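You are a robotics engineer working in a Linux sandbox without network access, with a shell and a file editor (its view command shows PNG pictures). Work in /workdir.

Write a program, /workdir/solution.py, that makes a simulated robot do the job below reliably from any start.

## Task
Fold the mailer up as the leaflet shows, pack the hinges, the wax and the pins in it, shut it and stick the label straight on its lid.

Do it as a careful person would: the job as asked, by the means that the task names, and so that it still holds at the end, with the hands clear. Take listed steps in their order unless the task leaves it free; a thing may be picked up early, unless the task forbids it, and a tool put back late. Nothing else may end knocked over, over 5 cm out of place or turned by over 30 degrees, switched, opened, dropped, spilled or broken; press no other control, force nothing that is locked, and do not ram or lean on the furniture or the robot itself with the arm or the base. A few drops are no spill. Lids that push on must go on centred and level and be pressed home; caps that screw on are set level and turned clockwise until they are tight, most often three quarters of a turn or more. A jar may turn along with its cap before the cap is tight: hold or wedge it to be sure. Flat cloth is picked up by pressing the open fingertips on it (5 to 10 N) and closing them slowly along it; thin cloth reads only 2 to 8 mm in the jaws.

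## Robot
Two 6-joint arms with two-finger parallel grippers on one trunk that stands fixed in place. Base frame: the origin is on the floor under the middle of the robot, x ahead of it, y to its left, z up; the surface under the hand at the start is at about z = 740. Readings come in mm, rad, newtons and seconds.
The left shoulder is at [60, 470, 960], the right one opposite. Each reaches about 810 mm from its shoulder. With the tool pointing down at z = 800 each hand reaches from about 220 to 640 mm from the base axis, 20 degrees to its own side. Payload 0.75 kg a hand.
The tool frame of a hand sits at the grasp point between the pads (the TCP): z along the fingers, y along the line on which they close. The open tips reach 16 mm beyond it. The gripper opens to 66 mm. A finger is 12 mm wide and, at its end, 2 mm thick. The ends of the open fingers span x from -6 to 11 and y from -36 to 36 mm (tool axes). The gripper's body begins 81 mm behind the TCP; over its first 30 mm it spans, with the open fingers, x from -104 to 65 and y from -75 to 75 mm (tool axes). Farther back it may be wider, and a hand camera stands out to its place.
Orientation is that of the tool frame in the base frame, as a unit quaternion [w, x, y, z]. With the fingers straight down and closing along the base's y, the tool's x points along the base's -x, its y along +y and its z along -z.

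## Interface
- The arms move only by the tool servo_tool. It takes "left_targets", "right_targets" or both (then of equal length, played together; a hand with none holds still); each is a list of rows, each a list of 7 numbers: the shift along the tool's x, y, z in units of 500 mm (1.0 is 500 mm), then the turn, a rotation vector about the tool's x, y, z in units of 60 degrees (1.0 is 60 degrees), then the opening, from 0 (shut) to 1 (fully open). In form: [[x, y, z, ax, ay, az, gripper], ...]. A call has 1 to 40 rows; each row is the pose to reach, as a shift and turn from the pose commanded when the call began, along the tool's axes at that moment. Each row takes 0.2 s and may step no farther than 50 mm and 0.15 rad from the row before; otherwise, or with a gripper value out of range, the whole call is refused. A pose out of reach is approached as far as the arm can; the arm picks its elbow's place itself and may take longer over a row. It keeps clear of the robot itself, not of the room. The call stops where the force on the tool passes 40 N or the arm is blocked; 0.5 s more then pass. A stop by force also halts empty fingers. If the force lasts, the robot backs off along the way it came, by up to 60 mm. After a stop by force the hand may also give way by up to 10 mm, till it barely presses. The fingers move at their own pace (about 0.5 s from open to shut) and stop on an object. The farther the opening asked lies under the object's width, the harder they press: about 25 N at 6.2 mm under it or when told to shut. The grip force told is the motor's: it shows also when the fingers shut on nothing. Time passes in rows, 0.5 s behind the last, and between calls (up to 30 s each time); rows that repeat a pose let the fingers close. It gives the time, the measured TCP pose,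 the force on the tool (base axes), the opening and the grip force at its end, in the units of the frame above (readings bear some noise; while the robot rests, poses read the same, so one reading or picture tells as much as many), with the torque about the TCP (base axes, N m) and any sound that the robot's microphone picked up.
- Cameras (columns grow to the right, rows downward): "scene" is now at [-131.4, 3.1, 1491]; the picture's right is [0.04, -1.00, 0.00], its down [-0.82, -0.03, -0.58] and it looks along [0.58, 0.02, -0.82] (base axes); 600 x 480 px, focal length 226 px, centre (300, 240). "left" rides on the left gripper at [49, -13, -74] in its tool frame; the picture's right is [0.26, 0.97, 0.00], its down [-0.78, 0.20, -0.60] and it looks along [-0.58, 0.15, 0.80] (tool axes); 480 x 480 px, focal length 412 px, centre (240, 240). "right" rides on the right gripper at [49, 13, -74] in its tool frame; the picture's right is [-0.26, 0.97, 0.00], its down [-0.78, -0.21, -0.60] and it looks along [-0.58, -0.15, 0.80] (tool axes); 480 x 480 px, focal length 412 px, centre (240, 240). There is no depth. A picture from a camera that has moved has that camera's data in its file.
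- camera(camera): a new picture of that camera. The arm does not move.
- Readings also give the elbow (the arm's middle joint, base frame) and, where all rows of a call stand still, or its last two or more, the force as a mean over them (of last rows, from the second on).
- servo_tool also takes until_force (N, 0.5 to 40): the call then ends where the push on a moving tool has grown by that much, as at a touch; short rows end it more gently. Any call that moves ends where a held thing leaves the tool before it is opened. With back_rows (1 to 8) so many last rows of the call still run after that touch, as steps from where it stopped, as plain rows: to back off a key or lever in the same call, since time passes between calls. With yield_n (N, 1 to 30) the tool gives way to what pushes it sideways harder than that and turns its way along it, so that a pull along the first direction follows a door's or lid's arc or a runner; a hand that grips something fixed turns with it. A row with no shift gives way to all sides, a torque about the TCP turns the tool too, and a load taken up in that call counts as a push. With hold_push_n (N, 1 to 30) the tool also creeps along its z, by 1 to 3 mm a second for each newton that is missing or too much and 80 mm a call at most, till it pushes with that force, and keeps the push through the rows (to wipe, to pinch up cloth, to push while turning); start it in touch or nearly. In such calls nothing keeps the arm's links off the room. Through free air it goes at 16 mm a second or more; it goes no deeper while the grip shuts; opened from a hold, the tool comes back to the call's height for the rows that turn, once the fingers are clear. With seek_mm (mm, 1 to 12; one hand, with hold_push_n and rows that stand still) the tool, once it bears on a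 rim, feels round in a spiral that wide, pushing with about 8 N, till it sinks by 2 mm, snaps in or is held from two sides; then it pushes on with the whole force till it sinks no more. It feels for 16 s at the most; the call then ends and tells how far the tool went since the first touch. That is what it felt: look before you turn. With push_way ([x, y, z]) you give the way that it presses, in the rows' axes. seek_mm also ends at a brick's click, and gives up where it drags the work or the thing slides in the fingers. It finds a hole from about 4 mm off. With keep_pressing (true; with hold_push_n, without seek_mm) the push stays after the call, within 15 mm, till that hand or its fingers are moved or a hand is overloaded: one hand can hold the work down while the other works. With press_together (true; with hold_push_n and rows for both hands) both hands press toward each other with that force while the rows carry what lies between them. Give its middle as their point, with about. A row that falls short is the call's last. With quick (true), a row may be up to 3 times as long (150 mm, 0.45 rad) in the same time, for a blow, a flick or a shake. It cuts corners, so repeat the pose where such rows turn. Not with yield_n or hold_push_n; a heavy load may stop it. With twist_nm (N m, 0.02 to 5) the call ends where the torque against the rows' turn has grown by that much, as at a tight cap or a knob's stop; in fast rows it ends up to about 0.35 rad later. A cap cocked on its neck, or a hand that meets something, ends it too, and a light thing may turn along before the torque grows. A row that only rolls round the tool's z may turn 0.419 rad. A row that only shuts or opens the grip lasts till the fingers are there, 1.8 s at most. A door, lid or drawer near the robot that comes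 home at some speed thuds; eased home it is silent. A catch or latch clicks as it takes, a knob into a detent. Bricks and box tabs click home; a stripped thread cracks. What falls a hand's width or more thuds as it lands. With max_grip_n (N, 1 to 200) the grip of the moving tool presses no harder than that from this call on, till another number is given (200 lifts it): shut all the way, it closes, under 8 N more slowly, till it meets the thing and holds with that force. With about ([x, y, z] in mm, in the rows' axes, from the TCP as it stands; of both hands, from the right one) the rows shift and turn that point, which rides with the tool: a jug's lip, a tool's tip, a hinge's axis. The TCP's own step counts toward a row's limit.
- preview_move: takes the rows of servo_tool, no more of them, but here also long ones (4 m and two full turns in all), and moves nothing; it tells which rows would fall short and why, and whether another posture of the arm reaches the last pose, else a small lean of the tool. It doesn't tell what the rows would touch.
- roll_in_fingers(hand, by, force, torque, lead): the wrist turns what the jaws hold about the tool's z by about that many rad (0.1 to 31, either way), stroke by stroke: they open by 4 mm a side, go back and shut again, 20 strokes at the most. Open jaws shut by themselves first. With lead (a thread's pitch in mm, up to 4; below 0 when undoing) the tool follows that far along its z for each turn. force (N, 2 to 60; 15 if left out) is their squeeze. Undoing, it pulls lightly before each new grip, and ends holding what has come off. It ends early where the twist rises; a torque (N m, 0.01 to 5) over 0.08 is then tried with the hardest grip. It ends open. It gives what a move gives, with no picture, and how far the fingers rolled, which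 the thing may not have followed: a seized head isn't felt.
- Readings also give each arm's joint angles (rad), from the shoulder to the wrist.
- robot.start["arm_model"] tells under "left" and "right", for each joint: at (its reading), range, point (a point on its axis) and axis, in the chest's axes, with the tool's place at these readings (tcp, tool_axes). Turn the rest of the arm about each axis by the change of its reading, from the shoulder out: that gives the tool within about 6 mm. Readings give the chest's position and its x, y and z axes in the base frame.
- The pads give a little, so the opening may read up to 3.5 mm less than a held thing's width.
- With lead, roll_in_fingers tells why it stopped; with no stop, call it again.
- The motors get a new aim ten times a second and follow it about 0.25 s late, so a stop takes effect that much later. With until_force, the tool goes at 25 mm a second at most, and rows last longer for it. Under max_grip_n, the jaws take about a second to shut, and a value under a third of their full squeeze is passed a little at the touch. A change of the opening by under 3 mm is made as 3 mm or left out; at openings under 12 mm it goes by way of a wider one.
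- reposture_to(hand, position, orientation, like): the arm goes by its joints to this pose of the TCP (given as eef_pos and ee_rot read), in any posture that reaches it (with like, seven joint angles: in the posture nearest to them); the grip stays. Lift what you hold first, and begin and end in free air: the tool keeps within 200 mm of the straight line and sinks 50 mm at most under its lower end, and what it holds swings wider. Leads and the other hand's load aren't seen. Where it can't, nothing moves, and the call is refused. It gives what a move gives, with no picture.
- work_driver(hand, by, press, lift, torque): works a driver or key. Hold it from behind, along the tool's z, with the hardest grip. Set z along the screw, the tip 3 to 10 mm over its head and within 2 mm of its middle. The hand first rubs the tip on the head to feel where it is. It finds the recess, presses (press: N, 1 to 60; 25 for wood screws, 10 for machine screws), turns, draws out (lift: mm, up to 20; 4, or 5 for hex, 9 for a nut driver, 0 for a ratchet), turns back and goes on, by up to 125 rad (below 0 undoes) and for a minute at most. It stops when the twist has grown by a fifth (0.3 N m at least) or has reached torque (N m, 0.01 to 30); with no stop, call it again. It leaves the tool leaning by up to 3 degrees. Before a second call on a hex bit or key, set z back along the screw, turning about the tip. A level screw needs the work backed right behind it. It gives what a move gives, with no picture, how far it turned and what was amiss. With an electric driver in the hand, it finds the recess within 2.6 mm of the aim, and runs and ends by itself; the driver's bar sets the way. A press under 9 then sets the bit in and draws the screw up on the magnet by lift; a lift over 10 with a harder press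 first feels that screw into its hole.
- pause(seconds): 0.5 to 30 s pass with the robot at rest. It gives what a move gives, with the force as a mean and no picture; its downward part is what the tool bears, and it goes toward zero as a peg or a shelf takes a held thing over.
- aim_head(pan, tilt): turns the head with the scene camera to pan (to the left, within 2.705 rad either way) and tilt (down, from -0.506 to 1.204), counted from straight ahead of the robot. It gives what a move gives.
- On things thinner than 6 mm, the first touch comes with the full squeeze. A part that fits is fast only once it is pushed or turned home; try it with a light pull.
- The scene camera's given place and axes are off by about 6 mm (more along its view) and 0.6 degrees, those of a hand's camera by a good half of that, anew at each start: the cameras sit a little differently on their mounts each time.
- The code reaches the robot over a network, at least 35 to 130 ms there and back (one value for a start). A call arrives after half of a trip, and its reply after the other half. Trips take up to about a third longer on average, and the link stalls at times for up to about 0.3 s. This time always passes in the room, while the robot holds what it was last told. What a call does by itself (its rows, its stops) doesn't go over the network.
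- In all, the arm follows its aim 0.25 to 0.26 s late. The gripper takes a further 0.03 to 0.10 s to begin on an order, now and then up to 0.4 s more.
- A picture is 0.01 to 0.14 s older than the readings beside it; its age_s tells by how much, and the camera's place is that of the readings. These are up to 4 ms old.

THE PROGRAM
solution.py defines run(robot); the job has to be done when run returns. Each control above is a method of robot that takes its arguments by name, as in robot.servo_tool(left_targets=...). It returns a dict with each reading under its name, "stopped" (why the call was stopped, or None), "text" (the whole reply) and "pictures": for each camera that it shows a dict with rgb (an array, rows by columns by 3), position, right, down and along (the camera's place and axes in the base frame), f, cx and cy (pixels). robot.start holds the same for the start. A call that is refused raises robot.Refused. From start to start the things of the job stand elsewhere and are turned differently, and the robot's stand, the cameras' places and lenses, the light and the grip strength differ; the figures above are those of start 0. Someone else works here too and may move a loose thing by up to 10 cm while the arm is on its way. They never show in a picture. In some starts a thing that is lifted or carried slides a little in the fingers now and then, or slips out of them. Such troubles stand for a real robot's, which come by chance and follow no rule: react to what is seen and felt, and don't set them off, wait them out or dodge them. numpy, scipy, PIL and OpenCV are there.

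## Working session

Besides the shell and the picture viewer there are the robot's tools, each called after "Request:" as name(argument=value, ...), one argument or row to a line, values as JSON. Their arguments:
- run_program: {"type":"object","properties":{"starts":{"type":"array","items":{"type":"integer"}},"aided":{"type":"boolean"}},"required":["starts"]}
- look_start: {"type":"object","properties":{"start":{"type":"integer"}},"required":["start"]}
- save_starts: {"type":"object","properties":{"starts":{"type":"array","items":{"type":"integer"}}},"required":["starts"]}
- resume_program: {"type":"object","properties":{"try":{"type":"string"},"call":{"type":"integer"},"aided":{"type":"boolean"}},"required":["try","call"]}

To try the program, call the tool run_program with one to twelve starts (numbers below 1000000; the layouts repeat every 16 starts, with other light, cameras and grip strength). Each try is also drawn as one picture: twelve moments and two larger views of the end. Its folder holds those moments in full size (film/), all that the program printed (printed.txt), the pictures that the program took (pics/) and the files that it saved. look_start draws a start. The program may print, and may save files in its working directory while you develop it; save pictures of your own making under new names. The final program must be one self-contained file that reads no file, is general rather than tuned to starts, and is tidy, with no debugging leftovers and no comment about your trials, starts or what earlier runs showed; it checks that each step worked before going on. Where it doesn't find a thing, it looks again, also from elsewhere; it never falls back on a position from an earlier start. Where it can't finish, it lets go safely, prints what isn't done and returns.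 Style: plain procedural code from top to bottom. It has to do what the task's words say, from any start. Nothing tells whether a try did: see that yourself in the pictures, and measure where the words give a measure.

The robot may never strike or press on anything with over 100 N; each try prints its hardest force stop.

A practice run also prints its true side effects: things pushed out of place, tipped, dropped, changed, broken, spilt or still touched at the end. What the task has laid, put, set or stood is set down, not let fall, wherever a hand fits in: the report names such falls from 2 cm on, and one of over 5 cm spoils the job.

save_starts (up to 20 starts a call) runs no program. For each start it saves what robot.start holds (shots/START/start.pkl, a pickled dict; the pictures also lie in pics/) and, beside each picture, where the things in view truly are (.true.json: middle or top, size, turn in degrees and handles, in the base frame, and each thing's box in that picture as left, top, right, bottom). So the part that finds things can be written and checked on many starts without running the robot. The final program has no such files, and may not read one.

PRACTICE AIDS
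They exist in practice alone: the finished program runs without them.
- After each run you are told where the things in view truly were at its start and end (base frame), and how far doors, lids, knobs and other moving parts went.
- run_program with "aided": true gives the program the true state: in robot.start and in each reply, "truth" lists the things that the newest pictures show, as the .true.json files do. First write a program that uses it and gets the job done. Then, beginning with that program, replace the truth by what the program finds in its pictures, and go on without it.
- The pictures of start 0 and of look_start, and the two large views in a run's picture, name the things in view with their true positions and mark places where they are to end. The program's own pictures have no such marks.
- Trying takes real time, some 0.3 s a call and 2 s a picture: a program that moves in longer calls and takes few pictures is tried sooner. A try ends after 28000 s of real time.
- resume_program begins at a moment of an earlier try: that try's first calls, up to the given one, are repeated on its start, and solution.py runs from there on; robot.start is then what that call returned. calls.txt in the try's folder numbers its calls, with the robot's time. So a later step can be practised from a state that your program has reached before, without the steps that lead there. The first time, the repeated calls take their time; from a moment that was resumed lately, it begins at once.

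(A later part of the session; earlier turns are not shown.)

View /workdir/m.png

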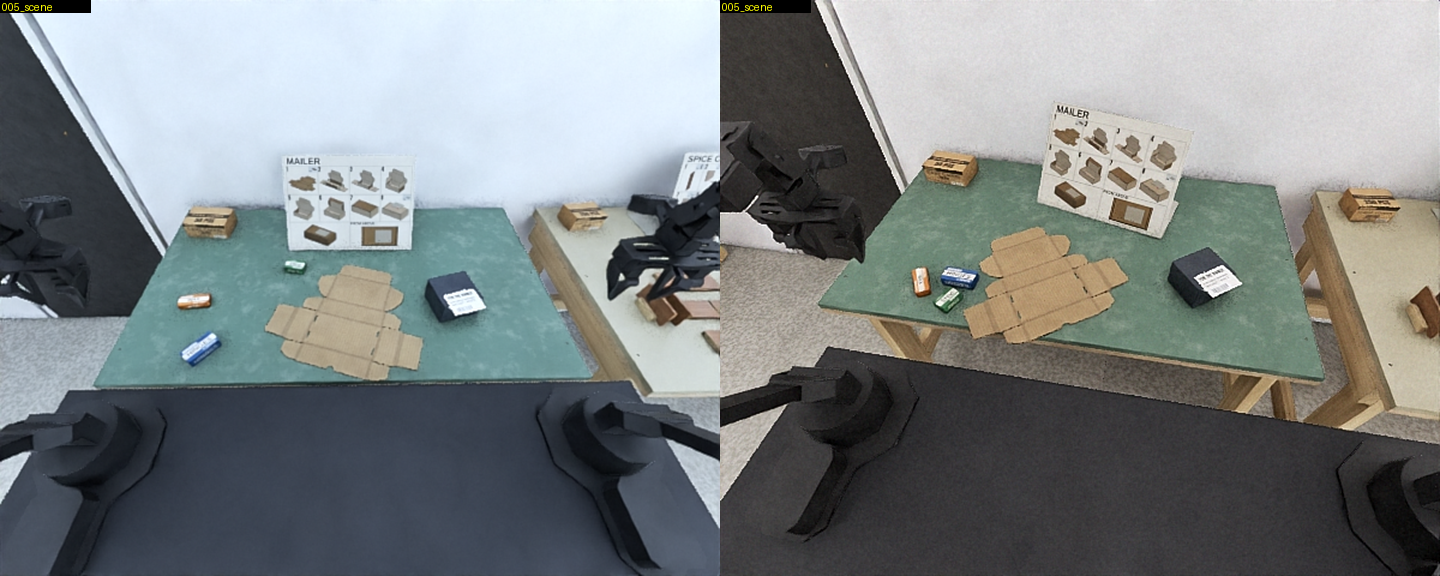

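```bash
cd /workdir/dev; wc -l *.py; cat mk.sh; cat p1_kin.py p2_move.py p3_model.py
```

```text
  101 base0.py
   25 cal1.py
   39 dbg.py
   13 err0.py
   38 err1.py
   16 err2.py
   82 fit0.py
   18 geo.py
   17 kin.py
   14 mont.py
   34 off.py
  133 p1_kin.py
  122 p2_move.py
   75 p3_model.py
  203 p4_see.py
  104 p5_plan.py
  134 p6_jobs.py
   67 p7_look.py
  117 p8_fold.py
   14 stiff.py
   19 t0.py
   12 t1.py
   15 top.py
   17 v1.py
   13 v2.py
   14 v3.py
   18 v4.py
 1474 total
cd /workdir/dev; cat p[0-9]*_*.py dbg.py ${1:-t1.py} > ../solution.py
import numpy as np
import cv2
from scipy.ndimage import map_coordinates
from scipy.optimize import least_squares
from scipy.spatial.transform import Rotation as Rot

HANDS = ('left', 'right')
SIDE = {'left': 1, 'right': -1}
TABLE = 740.0
UP = np.array([0.0, 0.0, 1.0])
DOWN = np.diag([-1.0, 1.0, -1.0])
JOINTS = [0, 1, 3, 4, 5, 6]
STIFFNESS = np.array([50.0, 265.0, 227.0, 14.0, 40.0, 10.0])
TIP = np.array([2.0, 0.0, 16.0])
BODY = np.array([(x, y, z) for xs, ys, zs in (((-22, 22), (-75, 75), (-100, -72)), ((67,), (-32, 32), (-90, -68)), ((-104,), (-32, 32), (-138, -95)), ((-25, 25), (-45, 45), (-45,)))
                 for x in xs for y in ys for z in zs], float)
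S = {}


class Failed(Exception):
    pass


def unit(v):
    v = np.asarray(v, float)
    return v / np.linalg.norm(v)


def expm(v):
    return cv2.Rodrigues(np.asarray(v, float))[0]


def logm(R):
    return Rot.from_matrix(R).as_rotvec()


def turn(axis, degrees):
    return expm(unit(axis) * np.radians(degrees))


def rot_y(a):
    c, s, R = np.cos(a), np.sin(a), np.zeros(np.shape(a) + (3, 3))
    R[..., 1, 1], R[..., 0, 0], R[..., 2, 2], R[..., 0, 2], R[..., 2, 0] = 1, c, c, s, -s
    return R


def rot_z(a):
    c, s, R = np.cos(a), np.sin(a), np.zeros(np.shape(a) + (3, 3))
    R[..., 2, 2], R[..., 0, 0], R[..., 1, 1], R[..., 1, 0], R[..., 0, 1] = 1, c, c, s, -s
    return R


def wrap(a, period=2 * np.pi):
    return (a + period / 2) % period - period / 2


def frame(z, x_hint):
    z = unit(z)
    x = unit(np.asarray(x_hint, float) - z * np.dot(x_hint, z))
    return np.array([x, np.cross(z, x), z]).T


def shoulder(h):
    return np.array([60.0, 470.0 * SIDE[h], 960.0])


def fk(h, q):
    s = -SIDE[h]
    upper = rot_z(s * q[0]) @ rot_y(q[1])
    fore = upper @ rot_y(q[2])
    R = fore @ rot_z(s * q[3]) @ rot_y(q[4]) @ rot_z(s * q[5])
    return shoulder(h) + upper @ [59.55, 0, 300] + 300 * fore[:, 2] + 200 * R[:, 2], R


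def ik(h, p, R, like=None):
    """Joint angles for one pose or an array of poses; with like, the solution nearest to those angles."""
    s = -SIDE[h]
    x, y, z = np.moveaxis(p - 200 * R[..., 2] - shoulder(h), -1, 0)
    upper, crank = np.hypot(59.55, 300), np.arctan2(59.55, 300)
    bend = np.arccos(np.clip((x * x + y * y + z * z - upper ** 2 - 300 ** 2) / (600 * upper), -1, 1))
    waist = np.arctan2(y, x)
    lean = np.arctan2(np.hypot(x, y), z) - np.arctan2(300 * np.sin(bend), upper + 300 * np.cos(bend)) - crank
    W = (rot_z(waist) @ rot_y(lean + bend + crank)).swapaxes(-1, -2) @ R
    a, b, c = np.arctan2(W[..., 1, 2], W[..., 0, 2]), np.arccos(np.clip(W[..., 2, 2], -1, 1)), np.arctan2(W[..., 2, 1], -W[..., 2, 0])
    q = np.stack([s * waist, lean, bend + crank, s * a, b, s * c], -1)
    if like is None:
        return q
    both = [q, q * [1, 1, 1, 1, -1, 1] + [0, 0, 0, np.pi, 0, np.pi]]
    return min((like + wrap(x - like) for x in both), key=lambda x: np.abs(x - like).sum())


def true_fk(h, q, cal=None):
    """The tool's real pose at these joint readings; cal holds joint zeros, shoulder and camera mount errors."""
    cal = S['cal'][h] if cal is None else cal
    p, R = fk(h, q + cal[:6])
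    B = expm(cal[9:12])
    return B @ (p - shoulder(h)) + shoulder(h) + cal[6:9], B @ R


def true_ik(h, p, R, like=None):
    cal = S['cal'][h]
    B = expm(cal[9:12])
    near = None if like is None else like + cal[:6]
    return ik(h, B.T @ (p - shoulder(h) - cal[6:9]) + shoulder(h), B.T @ R, near) - cal[:6]


def read_pose(reply, h):
    w, x, y, z = reply[h + '_ee_rot']
    return np.array(reply[h + '_eef_pos'], float), Rot.from_quat([x, y, z, w]).as_matrix()


def joints(h, reply=None):
    reply = S['reply'] if reply is None else reply
    return ik(h, *read_pose(reply, h), np.array(reply[h + '_joint angles'])[JOINTS])


def where(h, point=TIP):
    p, R = true_fk(h, joints(h))
    return p + R @ point


def jacobian(h, q, point=np.zeros(3)):
    """How a point of the tool moves (mm) and the tool turns for each joint's radian."""
    s = -SIDE[h]
    upper = rot_z(s * q[0]) @ rot_y(q[1])
    fore = upper @ rot_y(q[2])
    rolled = fore @ rot_z(s * q[3])
    p, R = fk(h, q)
    elbow, wrist = shoulder(h) + upper @ [59.55, 0, 300], p - 200 * R[:, 2]
    axes = np.array([s * UP, upper[:, 1], upper[:, 1], s * fore[:, 2], rolled[:, 1], s * R[:, 2]])
    pivots = np.array([shoulder(h), shoulder(h), elbow, wrist, wrist, wrist])
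    return np.vstack([np.cross(axes, p + R @ point - pivots).T, axes.T])


def begin(robot):
    S.update(robot=robot, reply=robot.start, cal={'scene': np.zeros(6)}, places=[], dice=np.random.default_rng(1), sent={}, aim={}, grip={}, push={}, way={}, sag={}, lag={}, mount={})
    for h in HANDS:
        p, R = read_pose(robot.start, h)
        pic = robot.start['pictures'][h]
        S['cal'][h] = np.zeros(18)
        S['sent'][h] = (p, R)
        S['aim'][h] = joints(h)
        S['grip'][h] = 1.0
        S['push'][h] = np.zeros(3)
        S['way'][h] = np.zeros(6)
        S['sag'][h] = np.radians([0, 0.35, -0.05, 0, 0.1, 0])
        S['lag'][h] = np.radians([0.1, 0.8, 0.5, 0.15, 0.28, 0.15])
        S['mount'][h] = (R.T @ (pic['position'] - p), R.T @ pic_axes(pic))


def pic_axes(pic):
    return Rot.from_matrix(np.array([pic['right'], pic['down'], pic['along']]).T).as_matrix()


def aimed(h):
    return true_fk(h, S['aim'][h])


def at(point, R, tool_point=TIP, grip=None, push=(0, 0, 0)):
    """A way point: a point of the tool at a point of the room, pushing there with a force (N)."""
    return np.asarray(point, float) - R @ tool_point, R, grip, np.asarray(push, float), tool_point


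def trace(h, points, step, after=None):
    """Rows of joint angles, opening and extra deflection along straight lines through the way points."""
    q, grip, push = after[:3] if after else (S['aim'][h], S['grip'][h], S['push'][h])
    p, R = true_fk(h, q)
    rows = []
    for p1, R1, grip1, push1, tool_point in points:
        spin = logm(R.T @ R1)
        a, b = p + R @ tool_point, p1 + R1 @ tool_point
        n = int(np.ceil(max(1, np.linalg.norm(b - a) / step, np.linalg.norm(spin) / min(0.11, step / 120), np.linalg.norm(push1 - push) / 4)))
        grip = grip if grip1 is None else grip1
        for t in np.arange(1, n + 1) / n:
            Rt, force = R @ expm(spin * t), push + (push1 - push) * t
            q = true_ik(h, a + (b - a) * t - Rt @ tool_point, Rt, q)
            rows.append((q, grip, force, jacobian(h, q, tool_point)[:3].T @ force / 1000 / STIFFNESS))
        p, R, push = p1, R1, push1
    return rows


def play(rows, **options):
    """Sends rows to one or both arms, leading each joint by the lag that its friction causes."""
    count = max(len(r) for r in rows.values())
    for first in range(0, count, 40):
        targets, ends = {}, {}
        for h in rows:
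            p0, R0 = S['sent'][h]
            q0, way, out = S['aim'][h], S['way'][h], []
            for i in range(first, min(first + 40, count)):
                q, grip, force, deflection = rows[h][min(i, len(rows[h]) - 1)]
                ahead = rows[h][min(i + 1, len(rows[h]) - 1)][0] - q0
                way = np.clip(way + (ahead / np.radians(0.02) if force.any() else (q - q0) / np.radians(0.06)), -1, 1)
                p, R = fk(h, q + way * S['lag'][h] - S['sag'][h] + deflection)
                out.append([*map(float, R0.T @ (p - p0) / 500), *map(float, logm(R0.T @ R) / np.radians(60)), float(grip)])
                q0 = q
            targets[h + '_targets'] = out
            ends[h] = ((p, R), q0, way, grip, force)
        S['reply'] = reply = S['robot'].servo_tool(**targets, **options)
        for h in rows:
            S['sent'][h], S['aim'][h], S['way'][h], S['grip'][h], S['push'][h] = ends[h]
        if reply['stopped'] or 'short' in reply['text']:
            print('STOP', reply['stopped'], [x for x in reply['text'].split('\n') if 'short' in x])
            for h in rows:
                S['sent'][h], S['aim'][h], S['push'][h] = read_pose(reply, h), joints(h), np.zeros(3)
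            return False
    return True


def move(h, *points, step=25, **options):
    return play({h: trace(h, points, step)}, **options)


def settle(h, tolerance=0.8, tries=3):
    """In free air: steers the joints on to their aim."""
    goal, sag = S['aim'][h], S['sag'][h]
    for k in range(tries):
        q = joints(h)
        if np.linalg.norm(fk(h, goal)[0] - fk(h, q)[0]) < tolerance:
            break
        short = np.sign(goal - q) == np.sign(S['way'][h])
        S['sag'][h] = S['sag'][h] + np.clip(q - goal, -0.02, 0.02) * short
        S['aim'][h] = q
        play({h: [(goal, S['grip'][h], np.zeros(3), np.zeros(6))]})
    S['sag'][h] = sag

def wait(seconds):
    S['reply'] = S['robot'].pause(seconds=seconds)



def travel(h, *points, height=None, step=25, **options):
    """Rises till the hand is over all that is near, crosses by turning the joints, and comes down through the way points."""
    height = TABLE + (max(rims(S['box'])[0][:, 2].max() - TABLE + 25, 110) if height is None else height)

    def lifted(p, R):
        return p + UP * max(height - (p + np.vstack([BODY, TIP]) @ R.T)[:, 2].min(), 0), R

    p0, R0 = lifted(*aimed(h))
    rows = trace(h, [at(p0, R0, np.zeros(3))], 30)
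    q0, q1 = rows[-1][0], true_ik(h, *lifted(*points[0][:2]))
    n = int(np.ceil(max(1, np.abs(q1 - q0) @ [14, 12, 10, 8, 8, 7.5] * 0.75, np.abs(q1 - q0).max() * 9)))
    grip = S['grip'][h] if points[0][2] is None else points[0][2]
    for t in np.arange(1, n + 1) / n:
        q = q0 + (q1 - q0) * t
        rows.append((true_ik(h, *lifted(*true_fk(h, q)), q), grip, np.zeros(3), np.zeros(6)))
    return play({h: rows + trace(h, points, step, rows[-1])}, **options)


def park(h):
    home = at([230, 480 * SIDE[h], 1060], DOWN, grip=1)
    if np.linalg.norm(aimed(h)[0] - home[0]) > 25:
        travel(h, home)


# Panels of the blank: parent, a point of the crease (u, v), the way away from the crease, and the panel's length.
PANELS = {'front': ('floor', (0, -54), (0, -1), 55), 'back': ('floor', (0, 54), (0, 1), 55),
          'lid': ('back', (0, 109), (0, 1), 104.5), 'tuck': ('lid', (0, 213.5), (0, 1), 48.5)}
for end, sign in (('-', -1), ('+', 1)):
    PANELS.update({'front ear' + end: ('front', (95 * sign, -75), (sign, 0), 48), 'back ear' + end: ('back', (95 * sign, 75), (sign, 0), 48),
                   'outer' + end: ('floor', (98 * sign, 0), (sign, 0), 55), 'top' + end: ('outer' + end, (153 * sign, 0), (sign, 0), 7),
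                   'inner' + end: ('top' + end, (160 * sign, 0), (sign, 0), 52), 'wing' + end: ('lid', (87 * sign, 173), (sign, 0), 46)})


def placed(panel, box=None):
    """Turn and shift that take a panel's points from the flat layout (u, v, w over the card's middle) to the room."""
    box = S['box'] if box is None else box
    if panel == 'floor':
        return rot_z(box['yaw']), np.array([box['x'], box['y'], TABLE + 1.5])
    parent, point, way, _ = PANELS[panel]
    R, p = placed(parent, box)
    fold, point = expm(np.radians(box[panel]) * np.array([way[1], -way[0], 0])), np.array([*point, 0.0])
    return R @ fold, p + R @ (point - fold @ point)


def spot(panel, u, v, w=0.0, box=None):
    R, p = placed(panel, box)
    return p + R @ [u, v, w]


def crease(panel, along=0.0, box=None):
    """A point of the crease, the way out over the unfolded panel, the parent's normal and the axis of folding."""
    parent, point, way, _ = PANELS[panel]
    R, p = placed(parent, box)
    out, axis = R @ [*way, 0.0], R @ [way[1], -way[0], 0.0]
    return p + R @ [*point, 0.0] + along * axis, out, R[:, 2], axis


def both_halves(half):
    return half + [(-u, v) for u, v in half[::-1] if u]


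SHAPES = {'floor': both_halves([(98, -54), (98, 54)]), 'front': both_halves([(0, -97), (8, -100), (12, -109), (95, -109), (95, -54)]),
          'back': both_halves([(95, 54), (95, 109)]), 'lid': both_halves([(87, 109), (87, 213.5)]),
          'tuck': both_halves([(83, 213.5), (83, 240), (80, 251), (72, 259), (61, 262)])}
for end, sign in (('-', -1), ('+', 1)):
    EAR = [(95, 56), (143, 58), (143, 90), (120, 104), (95, 106)]
    for name, shape in (('back ear', EAR), ('front ear', [(u, -v) for u, v in EAR]), ('outer', [(98, -54), (153, -54), (153, 54), (98, 54)]),
                        ('top', [(153, -51), (160, -51), (160, 51), (153, 51)]),
                        ('inner', [(160, -51), (212, -48), (212, -39), (214, -38), (214, -18), (212, -17), (212, 17), (214, 18), (214, 38), (212, 39), (212, 48), (160, 51)]),
                        ('wing', [(87, 110), (100, 114), (112, 124), (124, 140), (133, 156), (133, 191), (87, 206)])):
        SHAPES[name + end] = [(u * sign, v) for u, v in shape]


def rim_points(shape, step=4.0):
    """Points along the longer edges of a shape, and the edges' directions there."""
    points, ways = [], []
    for a, b in zip(np.array(shape, float), np.roll(shape, -1, 0)):
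        length = np.linalg.norm(b - a)
        for t in np.linspace(2.5, length - 2.5, int(length / step)) if length > 8 else []:
            points.append([*(a + (b - a) * t / length), 0])
            ways.append([*((b - a) / length), 0])
    return np.array(points), np.array(ways)


RIMS = {panel: rim_points(shape) for panel, shape in SHAPES.items()}
RIM_OWNER = np.concatenate([[panel] * len(RIMS[panel][0]) for panel in RIMS])


def rims(box):
    """All rim points of the mailer in the room, with their edges' directions and their panels' normals."""
    poses = {panel: placed(panel, box) for panel in RIMS}
    return (np.vstack([RIMS[k][0] @ R.T + p for k, (R, p) in poses.items()]), np.vstack([RIMS[k][1] @ R.T for k, (R, p) in poses.items()]),
            np.vstack([np.tile(R[:, 2], (len(RIMS[k][0]), 1)) for k, (R, p) in poses.items()]))


def at_origin(box):
    return dict(box, x=0.0, y=0.0, yaw=0.0)
```

```bash
cd /workdir/dev; cat p4_see.py p5_plan.py
```

```text
PRIOR = {h: np.r_[np.radians([1, 0.7, 0.7, 3, 2, 4]), 5, 5, 3, np.radians([0.5] * 3), 2.5, 2.5, 4, np.radians([0.35] * 3)] for h in HANDS}
PRIOR['scene'] = np.r_[7, 7, 7, np.radians([0.6] * 3)]


def camera_pose(view, cal):
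    if view['name'] == 'scene':
        return view['given'][0] + cal[:3], expm(cal[3:]) @ view['given'][1]
    p, R = true_fk(view['name'], view['joints'], cal)
    offset, axes = S['mount'][view['name']]
    return p + R @ (offset + cal[12:15]), R @ expm(cal[15:]) @ axes


def look(name):
    pic = S['robot'].camera(camera=name)['pictures'][name]
    rgb = cv2.GaussianBlur(np.asarray(pic['rgb'], np.float32), (0, 0), 0.7) + 4
    view = dict(name=name, rgb=rgb, red=np.log(rgb[..., 0] / rgb[..., 1]), light=rgb.mean(2), f=pic['f'], centre=np.array([pic['cx'], pic['cy']]) - 0.5,
                given=(np.array(pic['position']), pic_axes(pic)), joints=joints(name) if name in HANDS else None)
    view['eye'], view['axes'] = camera_pose(view, S['cal'][name])
    return view


def project(view, points):
    x = (points - view['eye']) @ view['axes']
    return x[..., :2] / np.maximum(x[..., 2:], 10) * view['f'] + view['centre']


def sample(image, pixels, outside=np.nan):
    return map_coordinates(image, [pixels[..., 1], pixels[..., 0]], order=1, cval=outside)


def seen_from(view, box):
    """The same view with its camera given in the mailer's own frame."""
    M = rot_z(box['yaw'])
    return dict(view, eye=M.T @ (view['eye'] - [box['x'], box['y'], 0]), axes=M.T @ view['axes'])


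def card_mask(view, box):
    mask = np.zeros(view['red'].shape, np.uint8)
    for panel, shape in SHAPES.items():
        R, p = placed(panel, box)
        for w in (-1.5, 0, 1.5):
            corners = project(view, np.c_[shape, np.full(len(shape), w)] @ R.T + p)
            cv2.fillPoly(mask, [np.round(np.clip(corners, -3000, 3000) * 16).astype(np.int32)], 1, shift=4)
    return mask


def silhouette(view, box):
    """Rim points that should stand out against the table: their numbers, the face that each is on, and the way out in the picture."""
    P, T, N = rims(box)
    x = project(view, P)
    t = project(view, P + T) - x
    n = t[:, ::-1] * [-1, 1] / (np.linalg.norm(t, axis=1, keepdims=True) + 1e-9)
    index, n = np.tile(np.arange(len(P)), 2), np.vstack([n, -n])
    face = 1.5 * np.sign(((project(view, P + N) - x)[index] * n).sum(1))[:, None]
    x = project(view, P[index] + face * N[index])
    mask = card_mask(view, box).astype(np.float32)
    free = sum(sample(mask, x + d * n, 1) for d in (2, 4)) < 0.1
    return index[free], face[free], n[free]


def find_edges(view, x, n, reach):
    """Along each way out, the place within reach where brown card gives way to the green table."""
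    steps = np.arange(-reach - 4, reach + 4.1, 0.5)
    line = x[:, None] + n[:, None] * steps[:, None]
    red, light = sample(view['red'], line), sample(view['light'], line)
    drop = red[:, 6:-10] - red[:, 10:-6]
    inside, outside = red[:, :-16], red[:, 16:]
    likely = (inside - outside > 0.2) & (inside > -0.02) & (inside < 0.42) & (outside < 0) & (np.minimum(light[:, :-16], light[:, 16:]) > 50)
    drop = np.where(likely, drop, 0)
    return x + n * steps[8 + drop.argmax(1)][:, None], drop.max(1) > 0.06


def fit_view(view, box, reaches, loose=()):
    """Moves the camera round the mailer, and turns the loose panels, till the outline lies on the picture's edges."""
    near, shape = seen_from(view, box), at_origin(box)
    for reach in reaches:
        index, face, n = silhouette(near, shape)
        P, _, N = rims(shape)
        target, found = find_edges(near, project(near, P[index] + face * N[index]), n, reach)
        if found.sum() < 30:
            return None

        def changed(a):
            return (dict(near, eye=near['eye'] + a[:3], axes=expm(a[3:6] / 300) @ near['axes']),
                    dict(shape, **{panel: shape[panel] + da for panel, da in zip(loose, a[6:])}))

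        def misses(a):
            moved, bent = changed(a)
            points, _, normals = rims(bent) if loose else (P, None, N)
            return np.r_[((project(moved, points[index] + face * normals[index]) - target) * n).sum(1)[found], a[:6] * 0.02, a[6:] * 0.2]

        fit = least_squares(misses, np.zeros(6 + len(loose)), loss='cauchy', f_scale=max(reach / 5, 0.7), max_nfev=12)
        near, shape = changed(fit.x)
    good = (np.abs(fit.fun[:found.sum()]) < 1.5).sum()
    spread = np.linalg.inv(fit.jac.T @ fit.jac + 1e-6 * np.eye(len(fit.x)))
    return dict(name=view['name'], joints=view['joints'], given=view['given'], eye=near['eye'], axes=near['axes'], good=good, share=good / len(index),
                weight=np.linalg.cholesky(np.linalg.inv(spread[:6, :6])).T / 5, angles={k: (shape[k], spread[6 + i, 6 + i] ** 0.5) for i, k in enumerate(loose)})


def disagreement(fit, cal, pose):
    eye, axes = camera_pose(fit, cal)
    M = rot_z(pose[2])
    return fit['weight'] @ np.r_[M.T @ (eye - [pose[0], pose[1], 0]) - fit['eye'], logm(M.T @ axes @ fit['axes'].T) * 300]


def adjust(learn):
    """Finds the mailer's place from the views of it; with learn, also the errors of arms and cameras from all views so far."""
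    places, names = S['places'] if learn else S['places'][-1:], list(PRIOR) if learn else []
    cuts = np.cumsum([len(PRIOR[name]) for name in names], dtype=int)

    def unpack(x):
        *errors, poses = np.split(x, cuts)
        return dict(S['cal'], **{name: e * PRIOR[name] for name, e in zip(names, errors)}), poses.reshape(-1, 3) / [1, 1, 100], errors

    def misses(x):
        cal, poses, errors = unpack(x)
        return np.concatenate([disagreement(fit, cal[fit['name']], pose) for place, pose in zip(places, poses) for fit in place['fits']] + errors)

    start = np.concatenate([S['cal'][name] / PRIOR[name] for name in names] + [place['pose'] * [1, 1, 100] for place in places])
    result = least_squares(misses, start, loss='soft_l1', max_nfev=15)
    S['cal'], poses, _ = unpack(result.x)
    for place, pose in zip(places, poses):
        place['pose'] = pose
    S['box'].update(x=poses[-1][0], y=poses[-1][1], yaw=poses[-1][2])
    return np.sqrt(np.mean(result.fun ** 2))


def new_place():
    S['places'] = [place for place in S['places'] if place['fits']] + [dict(pose=np.array([S['box'][k] for k in ('x', 'y', 'yaw')]), fits=[])]


CELL = 4.0
MAP_X, MAP_Y = np.meshgrid(np.arange(0, 1000, CELL), np.arange(-640, 840, CELL), indexing='ij')


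def cells(points):
    """Column and row in the map of the table for points of the room."""
    return (np.asarray(points)[..., 1::-1] - [MAP_Y[0, 0], MAP_X[0, 0]]) / CELL


def from_above(view, image, height=0.0):
    pixels = project(view, np.dstack([MAP_X, MAP_Y, np.full(MAP_X.shape, TABLE + height)])).astype(np.float32)
    return cv2.remap(image, pixels[..., 0], pixels[..., 1], cv2.INTER_LINEAR)


def tints(view):
    """Redness and blueness of each pixel, counted from the table's own green."""
    tint = np.log(view['rgb'][..., ::2] / view['rgb'][..., 1:2])
    above = from_above(view, tint)[(np.abs(MAP_X - 480) < 150) & (np.abs(MAP_Y - 130) < 450) & (from_above(view, view['light']) > 70)]
    green = above[above[:, 0] < -0.08]
    return np.moveaxis(tint - (np.median(green, 0) if len(green) > 50 else [-0.23, -0.05]), -1, 0)


def table_and_card(view):
    """Maps of where the bare table and where brown card are seen."""
    red, blue, light = (from_above(view, image) for image in (*tints(view), view['light']))
    return (np.abs(red) < 0.1) & (np.abs(blue) < 0.12) & (light > 50), (red > 0.18) & (red < 0.55) & (blue < -0.04) & (blue > -0.4) & (light > 50)


def disk(radius):
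    return cv2.getStructuringElement(cv2.MORPH_ELLIPSE, (2 * radius + 1, 2 * radius + 1))


def map_things(view):
    """The table's near edge, and a map of how high the things round the mailer stand: small boxes, the dark label feeder, tall things."""
    table, card = table_and_card(view)
    mailer = cv2.dilate(shadow(view, S['box']), disk(2)) > 0
    S['edge'] = MAP_X[np.argmax((table[:, 110:280].mean(1) > 0.3) & (MAP_X[:, 0] > 170)), 0]
    things = cv2.morphologyEx((~table & ~mailer & (MAP_X > S['edge'] + 15)).astype(np.uint8), cv2.MORPH_OPEN, disk(2))
    count, blobs, stats, _ = cv2.connectedComponentsWithStats(things)
    light, heights = from_above(view, view['light']), np.zeros(count, np.float32)
    for k in range(1, count):
        area, dark = stats[k, 4] * CELL ** 2, np.mean(light[blobs == k] < 0.6 * np.median(light[table]))
        heights[k] = 0 if area < 900 else 76 if 12000 < area < 60000 and dark > 0.45 else 26 if area < 25000 else 300
    S['heights'] = cv2.dilate(heights[blobs], disk(2))


def shadow(view, box):
    """The map of the table that the mailer hides from the camera."""
    mask, eye = np.zeros(MAP_X.shape, np.uint8), view['eye']
    for panel, shape in SHAPES.items():
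        R, p = placed(panel, box)
        rays = np.c_[shape, np.zeros(len(shape))] @ R.T + p - eye
        cv2.fillPoly(mask, [np.round(cells(eye + rays * (TABLE - eye[2]) / np.minimum(rays[:, 2:], -30)) * 16).astype(np.int32)], 1, shift=4)
    return mask


def spot_mailer(view, turns, within=130):
    """The place and turn, among those given, at which the mailer's outline covers most card and least table."""
    table, card = table_and_card(view)
    picture, best = card.astype(np.float32) - table, (-np.inf,)
    for yaw in turns:
        box = dict(S['box'], yaw=yaw)
        stamp = shadow(view, box).astype(np.float32)
        stamp = 2 * stamp - cv2.dilate(stamp, np.ones((9, 9)))
        x, y, w, h = cv2.boundingRect((stamp != 0).astype(np.uint8))
        scores = cv2.matchTemplate(picture, stamp[y:y + h, x:x + w], cv2.TM_CCORR)
        row, column = (np.indices(scores.shape) - [[[y]], [[x]]]) * CELL
        k = np.unravel_index(np.where(np.hypot(row, column) < within, scores, -np.inf).argmax(), scores.shape)
        best = max(best, (scores[k] / np.abs(stamp).sum(), box['x'] + row[k], box['y'] + column[k], yaw))
    return best


def lean(azimuth, elevation, roll, tilt=0.0):
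    """The tool with its body toward an azimuth, at an elevation; roll 0 has the camera on top; tilt tips it toward the mailer's front."""
    back, e = rot_z(np.radians(azimuth))[:, 0], np.radians(elevation)
    return turn([1, 0, 0], tilt) @ frame(-np.cos(e) * back - np.sin(e) * UP, np.cos(e) * UP - np.sin(e) * back) @ rot_z(np.radians(roll))


def room(points, box=None):
    """Way points given in the mailer's frame (from the middle of its floor's card), as way points of the room."""
    M, origin = placed('floor', box)
    return [(origin + M @ p, M @ R, grip, M @ push, tool_point) for p, R, grip, push, tool_point in points]


def height_at(points, heights):
    column, row = np.moveaxis(np.round(cells(points)).astype(int), -1, 0)
    return heights[np.clip(row, 0, heights.shape[0] - 1), np.clip(column, 0, heights.shape[1] - 1)]


def strain(h, p, R, load=0.0):
    """For runs of poses (along the last axis): how near they come to the arm's limits. Under 1 they are in easy reach and clear of things."""
    q = ik(h, p, R) - S['cal'][h][:6]
    wrist = p - 200 * R[..., 2] - shoulder(h)
    over = [(np.hypot(wrist[..., 0], wrist[..., 1]) - 500) / (80 + 0.25 * np.minimum(wrist[..., 2] + 15, 0)), (np.linalg.norm(wrist, axis=-1) - 530) / 60,
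            (q[..., 2] - 2.3) / 0.5, (np.abs(q[..., 3]) - 1.5) / 1.2, (q[..., 4] - 1.6) / 0.45, (0.8 - q[..., 4]) / 0.55, (np.abs(q[..., 5]) - 2.2) / 0.65]
    over.append(load * np.abs(np.cross(wrist, R[..., 2])[..., 2]) / np.hypot(wrist[..., 0], wrist[..., 1]) / 8)
    body = p[..., None, :] + np.vstack([BODY, TIP]) @ R.swapaxes(-1, -2)
    things = height_at(body, S['heights'])
    hits = ((things > 0) & (body[..., 2] < TABLE + things + 8)) | ((body[..., 0] < 200) & (body[..., 2] < 858))
    worst = np.maximum(np.max(over, 0), 9 * hits.any(-1)).max(-1)
    return np.maximum(worst, 9 * (np.abs(np.diff(q, axis=-2)) > 2.5).any((-1, -2)))


def strain_at(h, points, places):
    """The strain of way points in the mailer's frame, with the mailer at each of the places (x, y, yaw)."""
    M, origin = rot_z(places[:, 2])[:, None], np.c_[places[:, :2], np.full(len(places), TABLE + 1.5)][:, None]
    p, R = np.array([point[0] for point in points]), np.array([point[1] for point in points])
    return strain(h, origin + (M @ p[..., None])[..., 0], M @ R, np.array([-point[3][2] for point in points]))


def here():
    return np.array([[S['box'][k] for k in ('x', 'y', 'yaw')]])


def other(h):
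    return HANDS[h == 'left']


def best_ways(job, places):
    """A job lists, for the working hand and then for the helping one, the ways it could go. Gives, for each working hand, the strains of all ways."""
    return {h: [np.array([strain_at(hand, way, places) for way in ways]) for hand, ways in zip((h, other(h)), job)] for h in HANDS}


def job_strain(job, places):
    return np.min([np.max([part.min(0) for part in parts], 0) for parts in best_ways(job, places).values()], 0)


def choose(job):
    """The working hand and the easiest way for each hand, with the mailer where it is."""
    table = best_ways(job, here())
    h = min(HANDS, key=lambda hand: max(part.min() for part in table[hand]))
    return [h] + [ways[part.argmin()] for ways, part in zip(job, table[h])]


GRID = np.stack(np.meshgrid(np.arange(245, 530, 15.0), np.arange(-105, 316, 15.0), np.radians(np.arange(-180, 180, 7.5)), indexing='ij'), -1)


def crowding(places):
    """For the mailer at each place: 0 where it is free, 1 where it would nudge a small box, more where it may not go."""
    points = rims(at_origin(S['box']))[0][::5]
    points = points @ rot_z(places[:, 2]).swapaxes(1, 2) + np.c_[places[:, :2], np.zeros(len(places))][:, None]
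    things = height_at(points, S['heights'])
    things = np.where(points[..., 2] < TABLE + things + 8, things, 0).max(1)
    floor_edge = places[:, 0] - 98 * np.abs(np.cos(places[:, 2])) - 54 * np.abs(np.sin(places[:, 2]))
    return np.where((things > 40) | (points[..., 0].min(1) < 140) | (floor_edge < S['edge'] + 10), 100, things > 0)


def route(jobs):
    """A way over the table to a place where the first job, and if it can be the next ones too, can be done with ease."""
    places = GRID.reshape(-1, 3)
    toll = 1 + 12 * crowding(places).reshape(GRID.shape[:3])
    gap = GRID - here()[0]
    cost = np.where(np.hypot(np.hypot(gap[..., 0], gap[..., 1]) / 15, wrap(gap[..., 2]) / np.radians(7.5)) < 1.3, 0, np.inf)
    steps = [step for step in np.ndindex(3, 3, 3) if step != (1, 1, 1)]
    for _ in range(60):
        padded = np.pad(np.pad(cost, ((1, 1), (1, 1), (0, 0)), constant_values=np.inf), ((0, 0), (0, 0), (1, 1)), 'wrap')
        options = [padded[i:, j:, k:][:cost.shape[0], :cost.shape[1], :cost.shape[2]] + toll * np.linalg.norm([i - 1, j - 1, k - 1]) for i, j, k in steps]
        cost = np.minimum(cost, np.min(options, 0))
    came = np.argmin(options, 0)
    open_places = np.flatnonzero((toll.ravel() < 100) & (cost.ravel() < 1000))
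    first = job_strain(jobs[0], places[open_places])
    open_places, first = open_places[first < 1], first[first < 1]
    if not len(first):
        raise Failed('there is no free place on the table for the next step')
    score, going = cost.ravel()[open_places] * 0.5 + 10 * (toll.ravel()[open_places] > 1) + 40 * first ** 2, np.ones(len(first), bool)
    for job in jobs[1:]:
        going &= job_strain(job, places[open_places]) < 0.8
        score -= 10 * going
    node, path = np.array(np.unravel_index(open_places[score.argmin()], cost.shape)), []
    while not path or cost[last] > 0:
        last = tuple(node)
        path.insert(0, GRID[last])
        node = (node + steps[came[last]] - 1) % cost.shape
```

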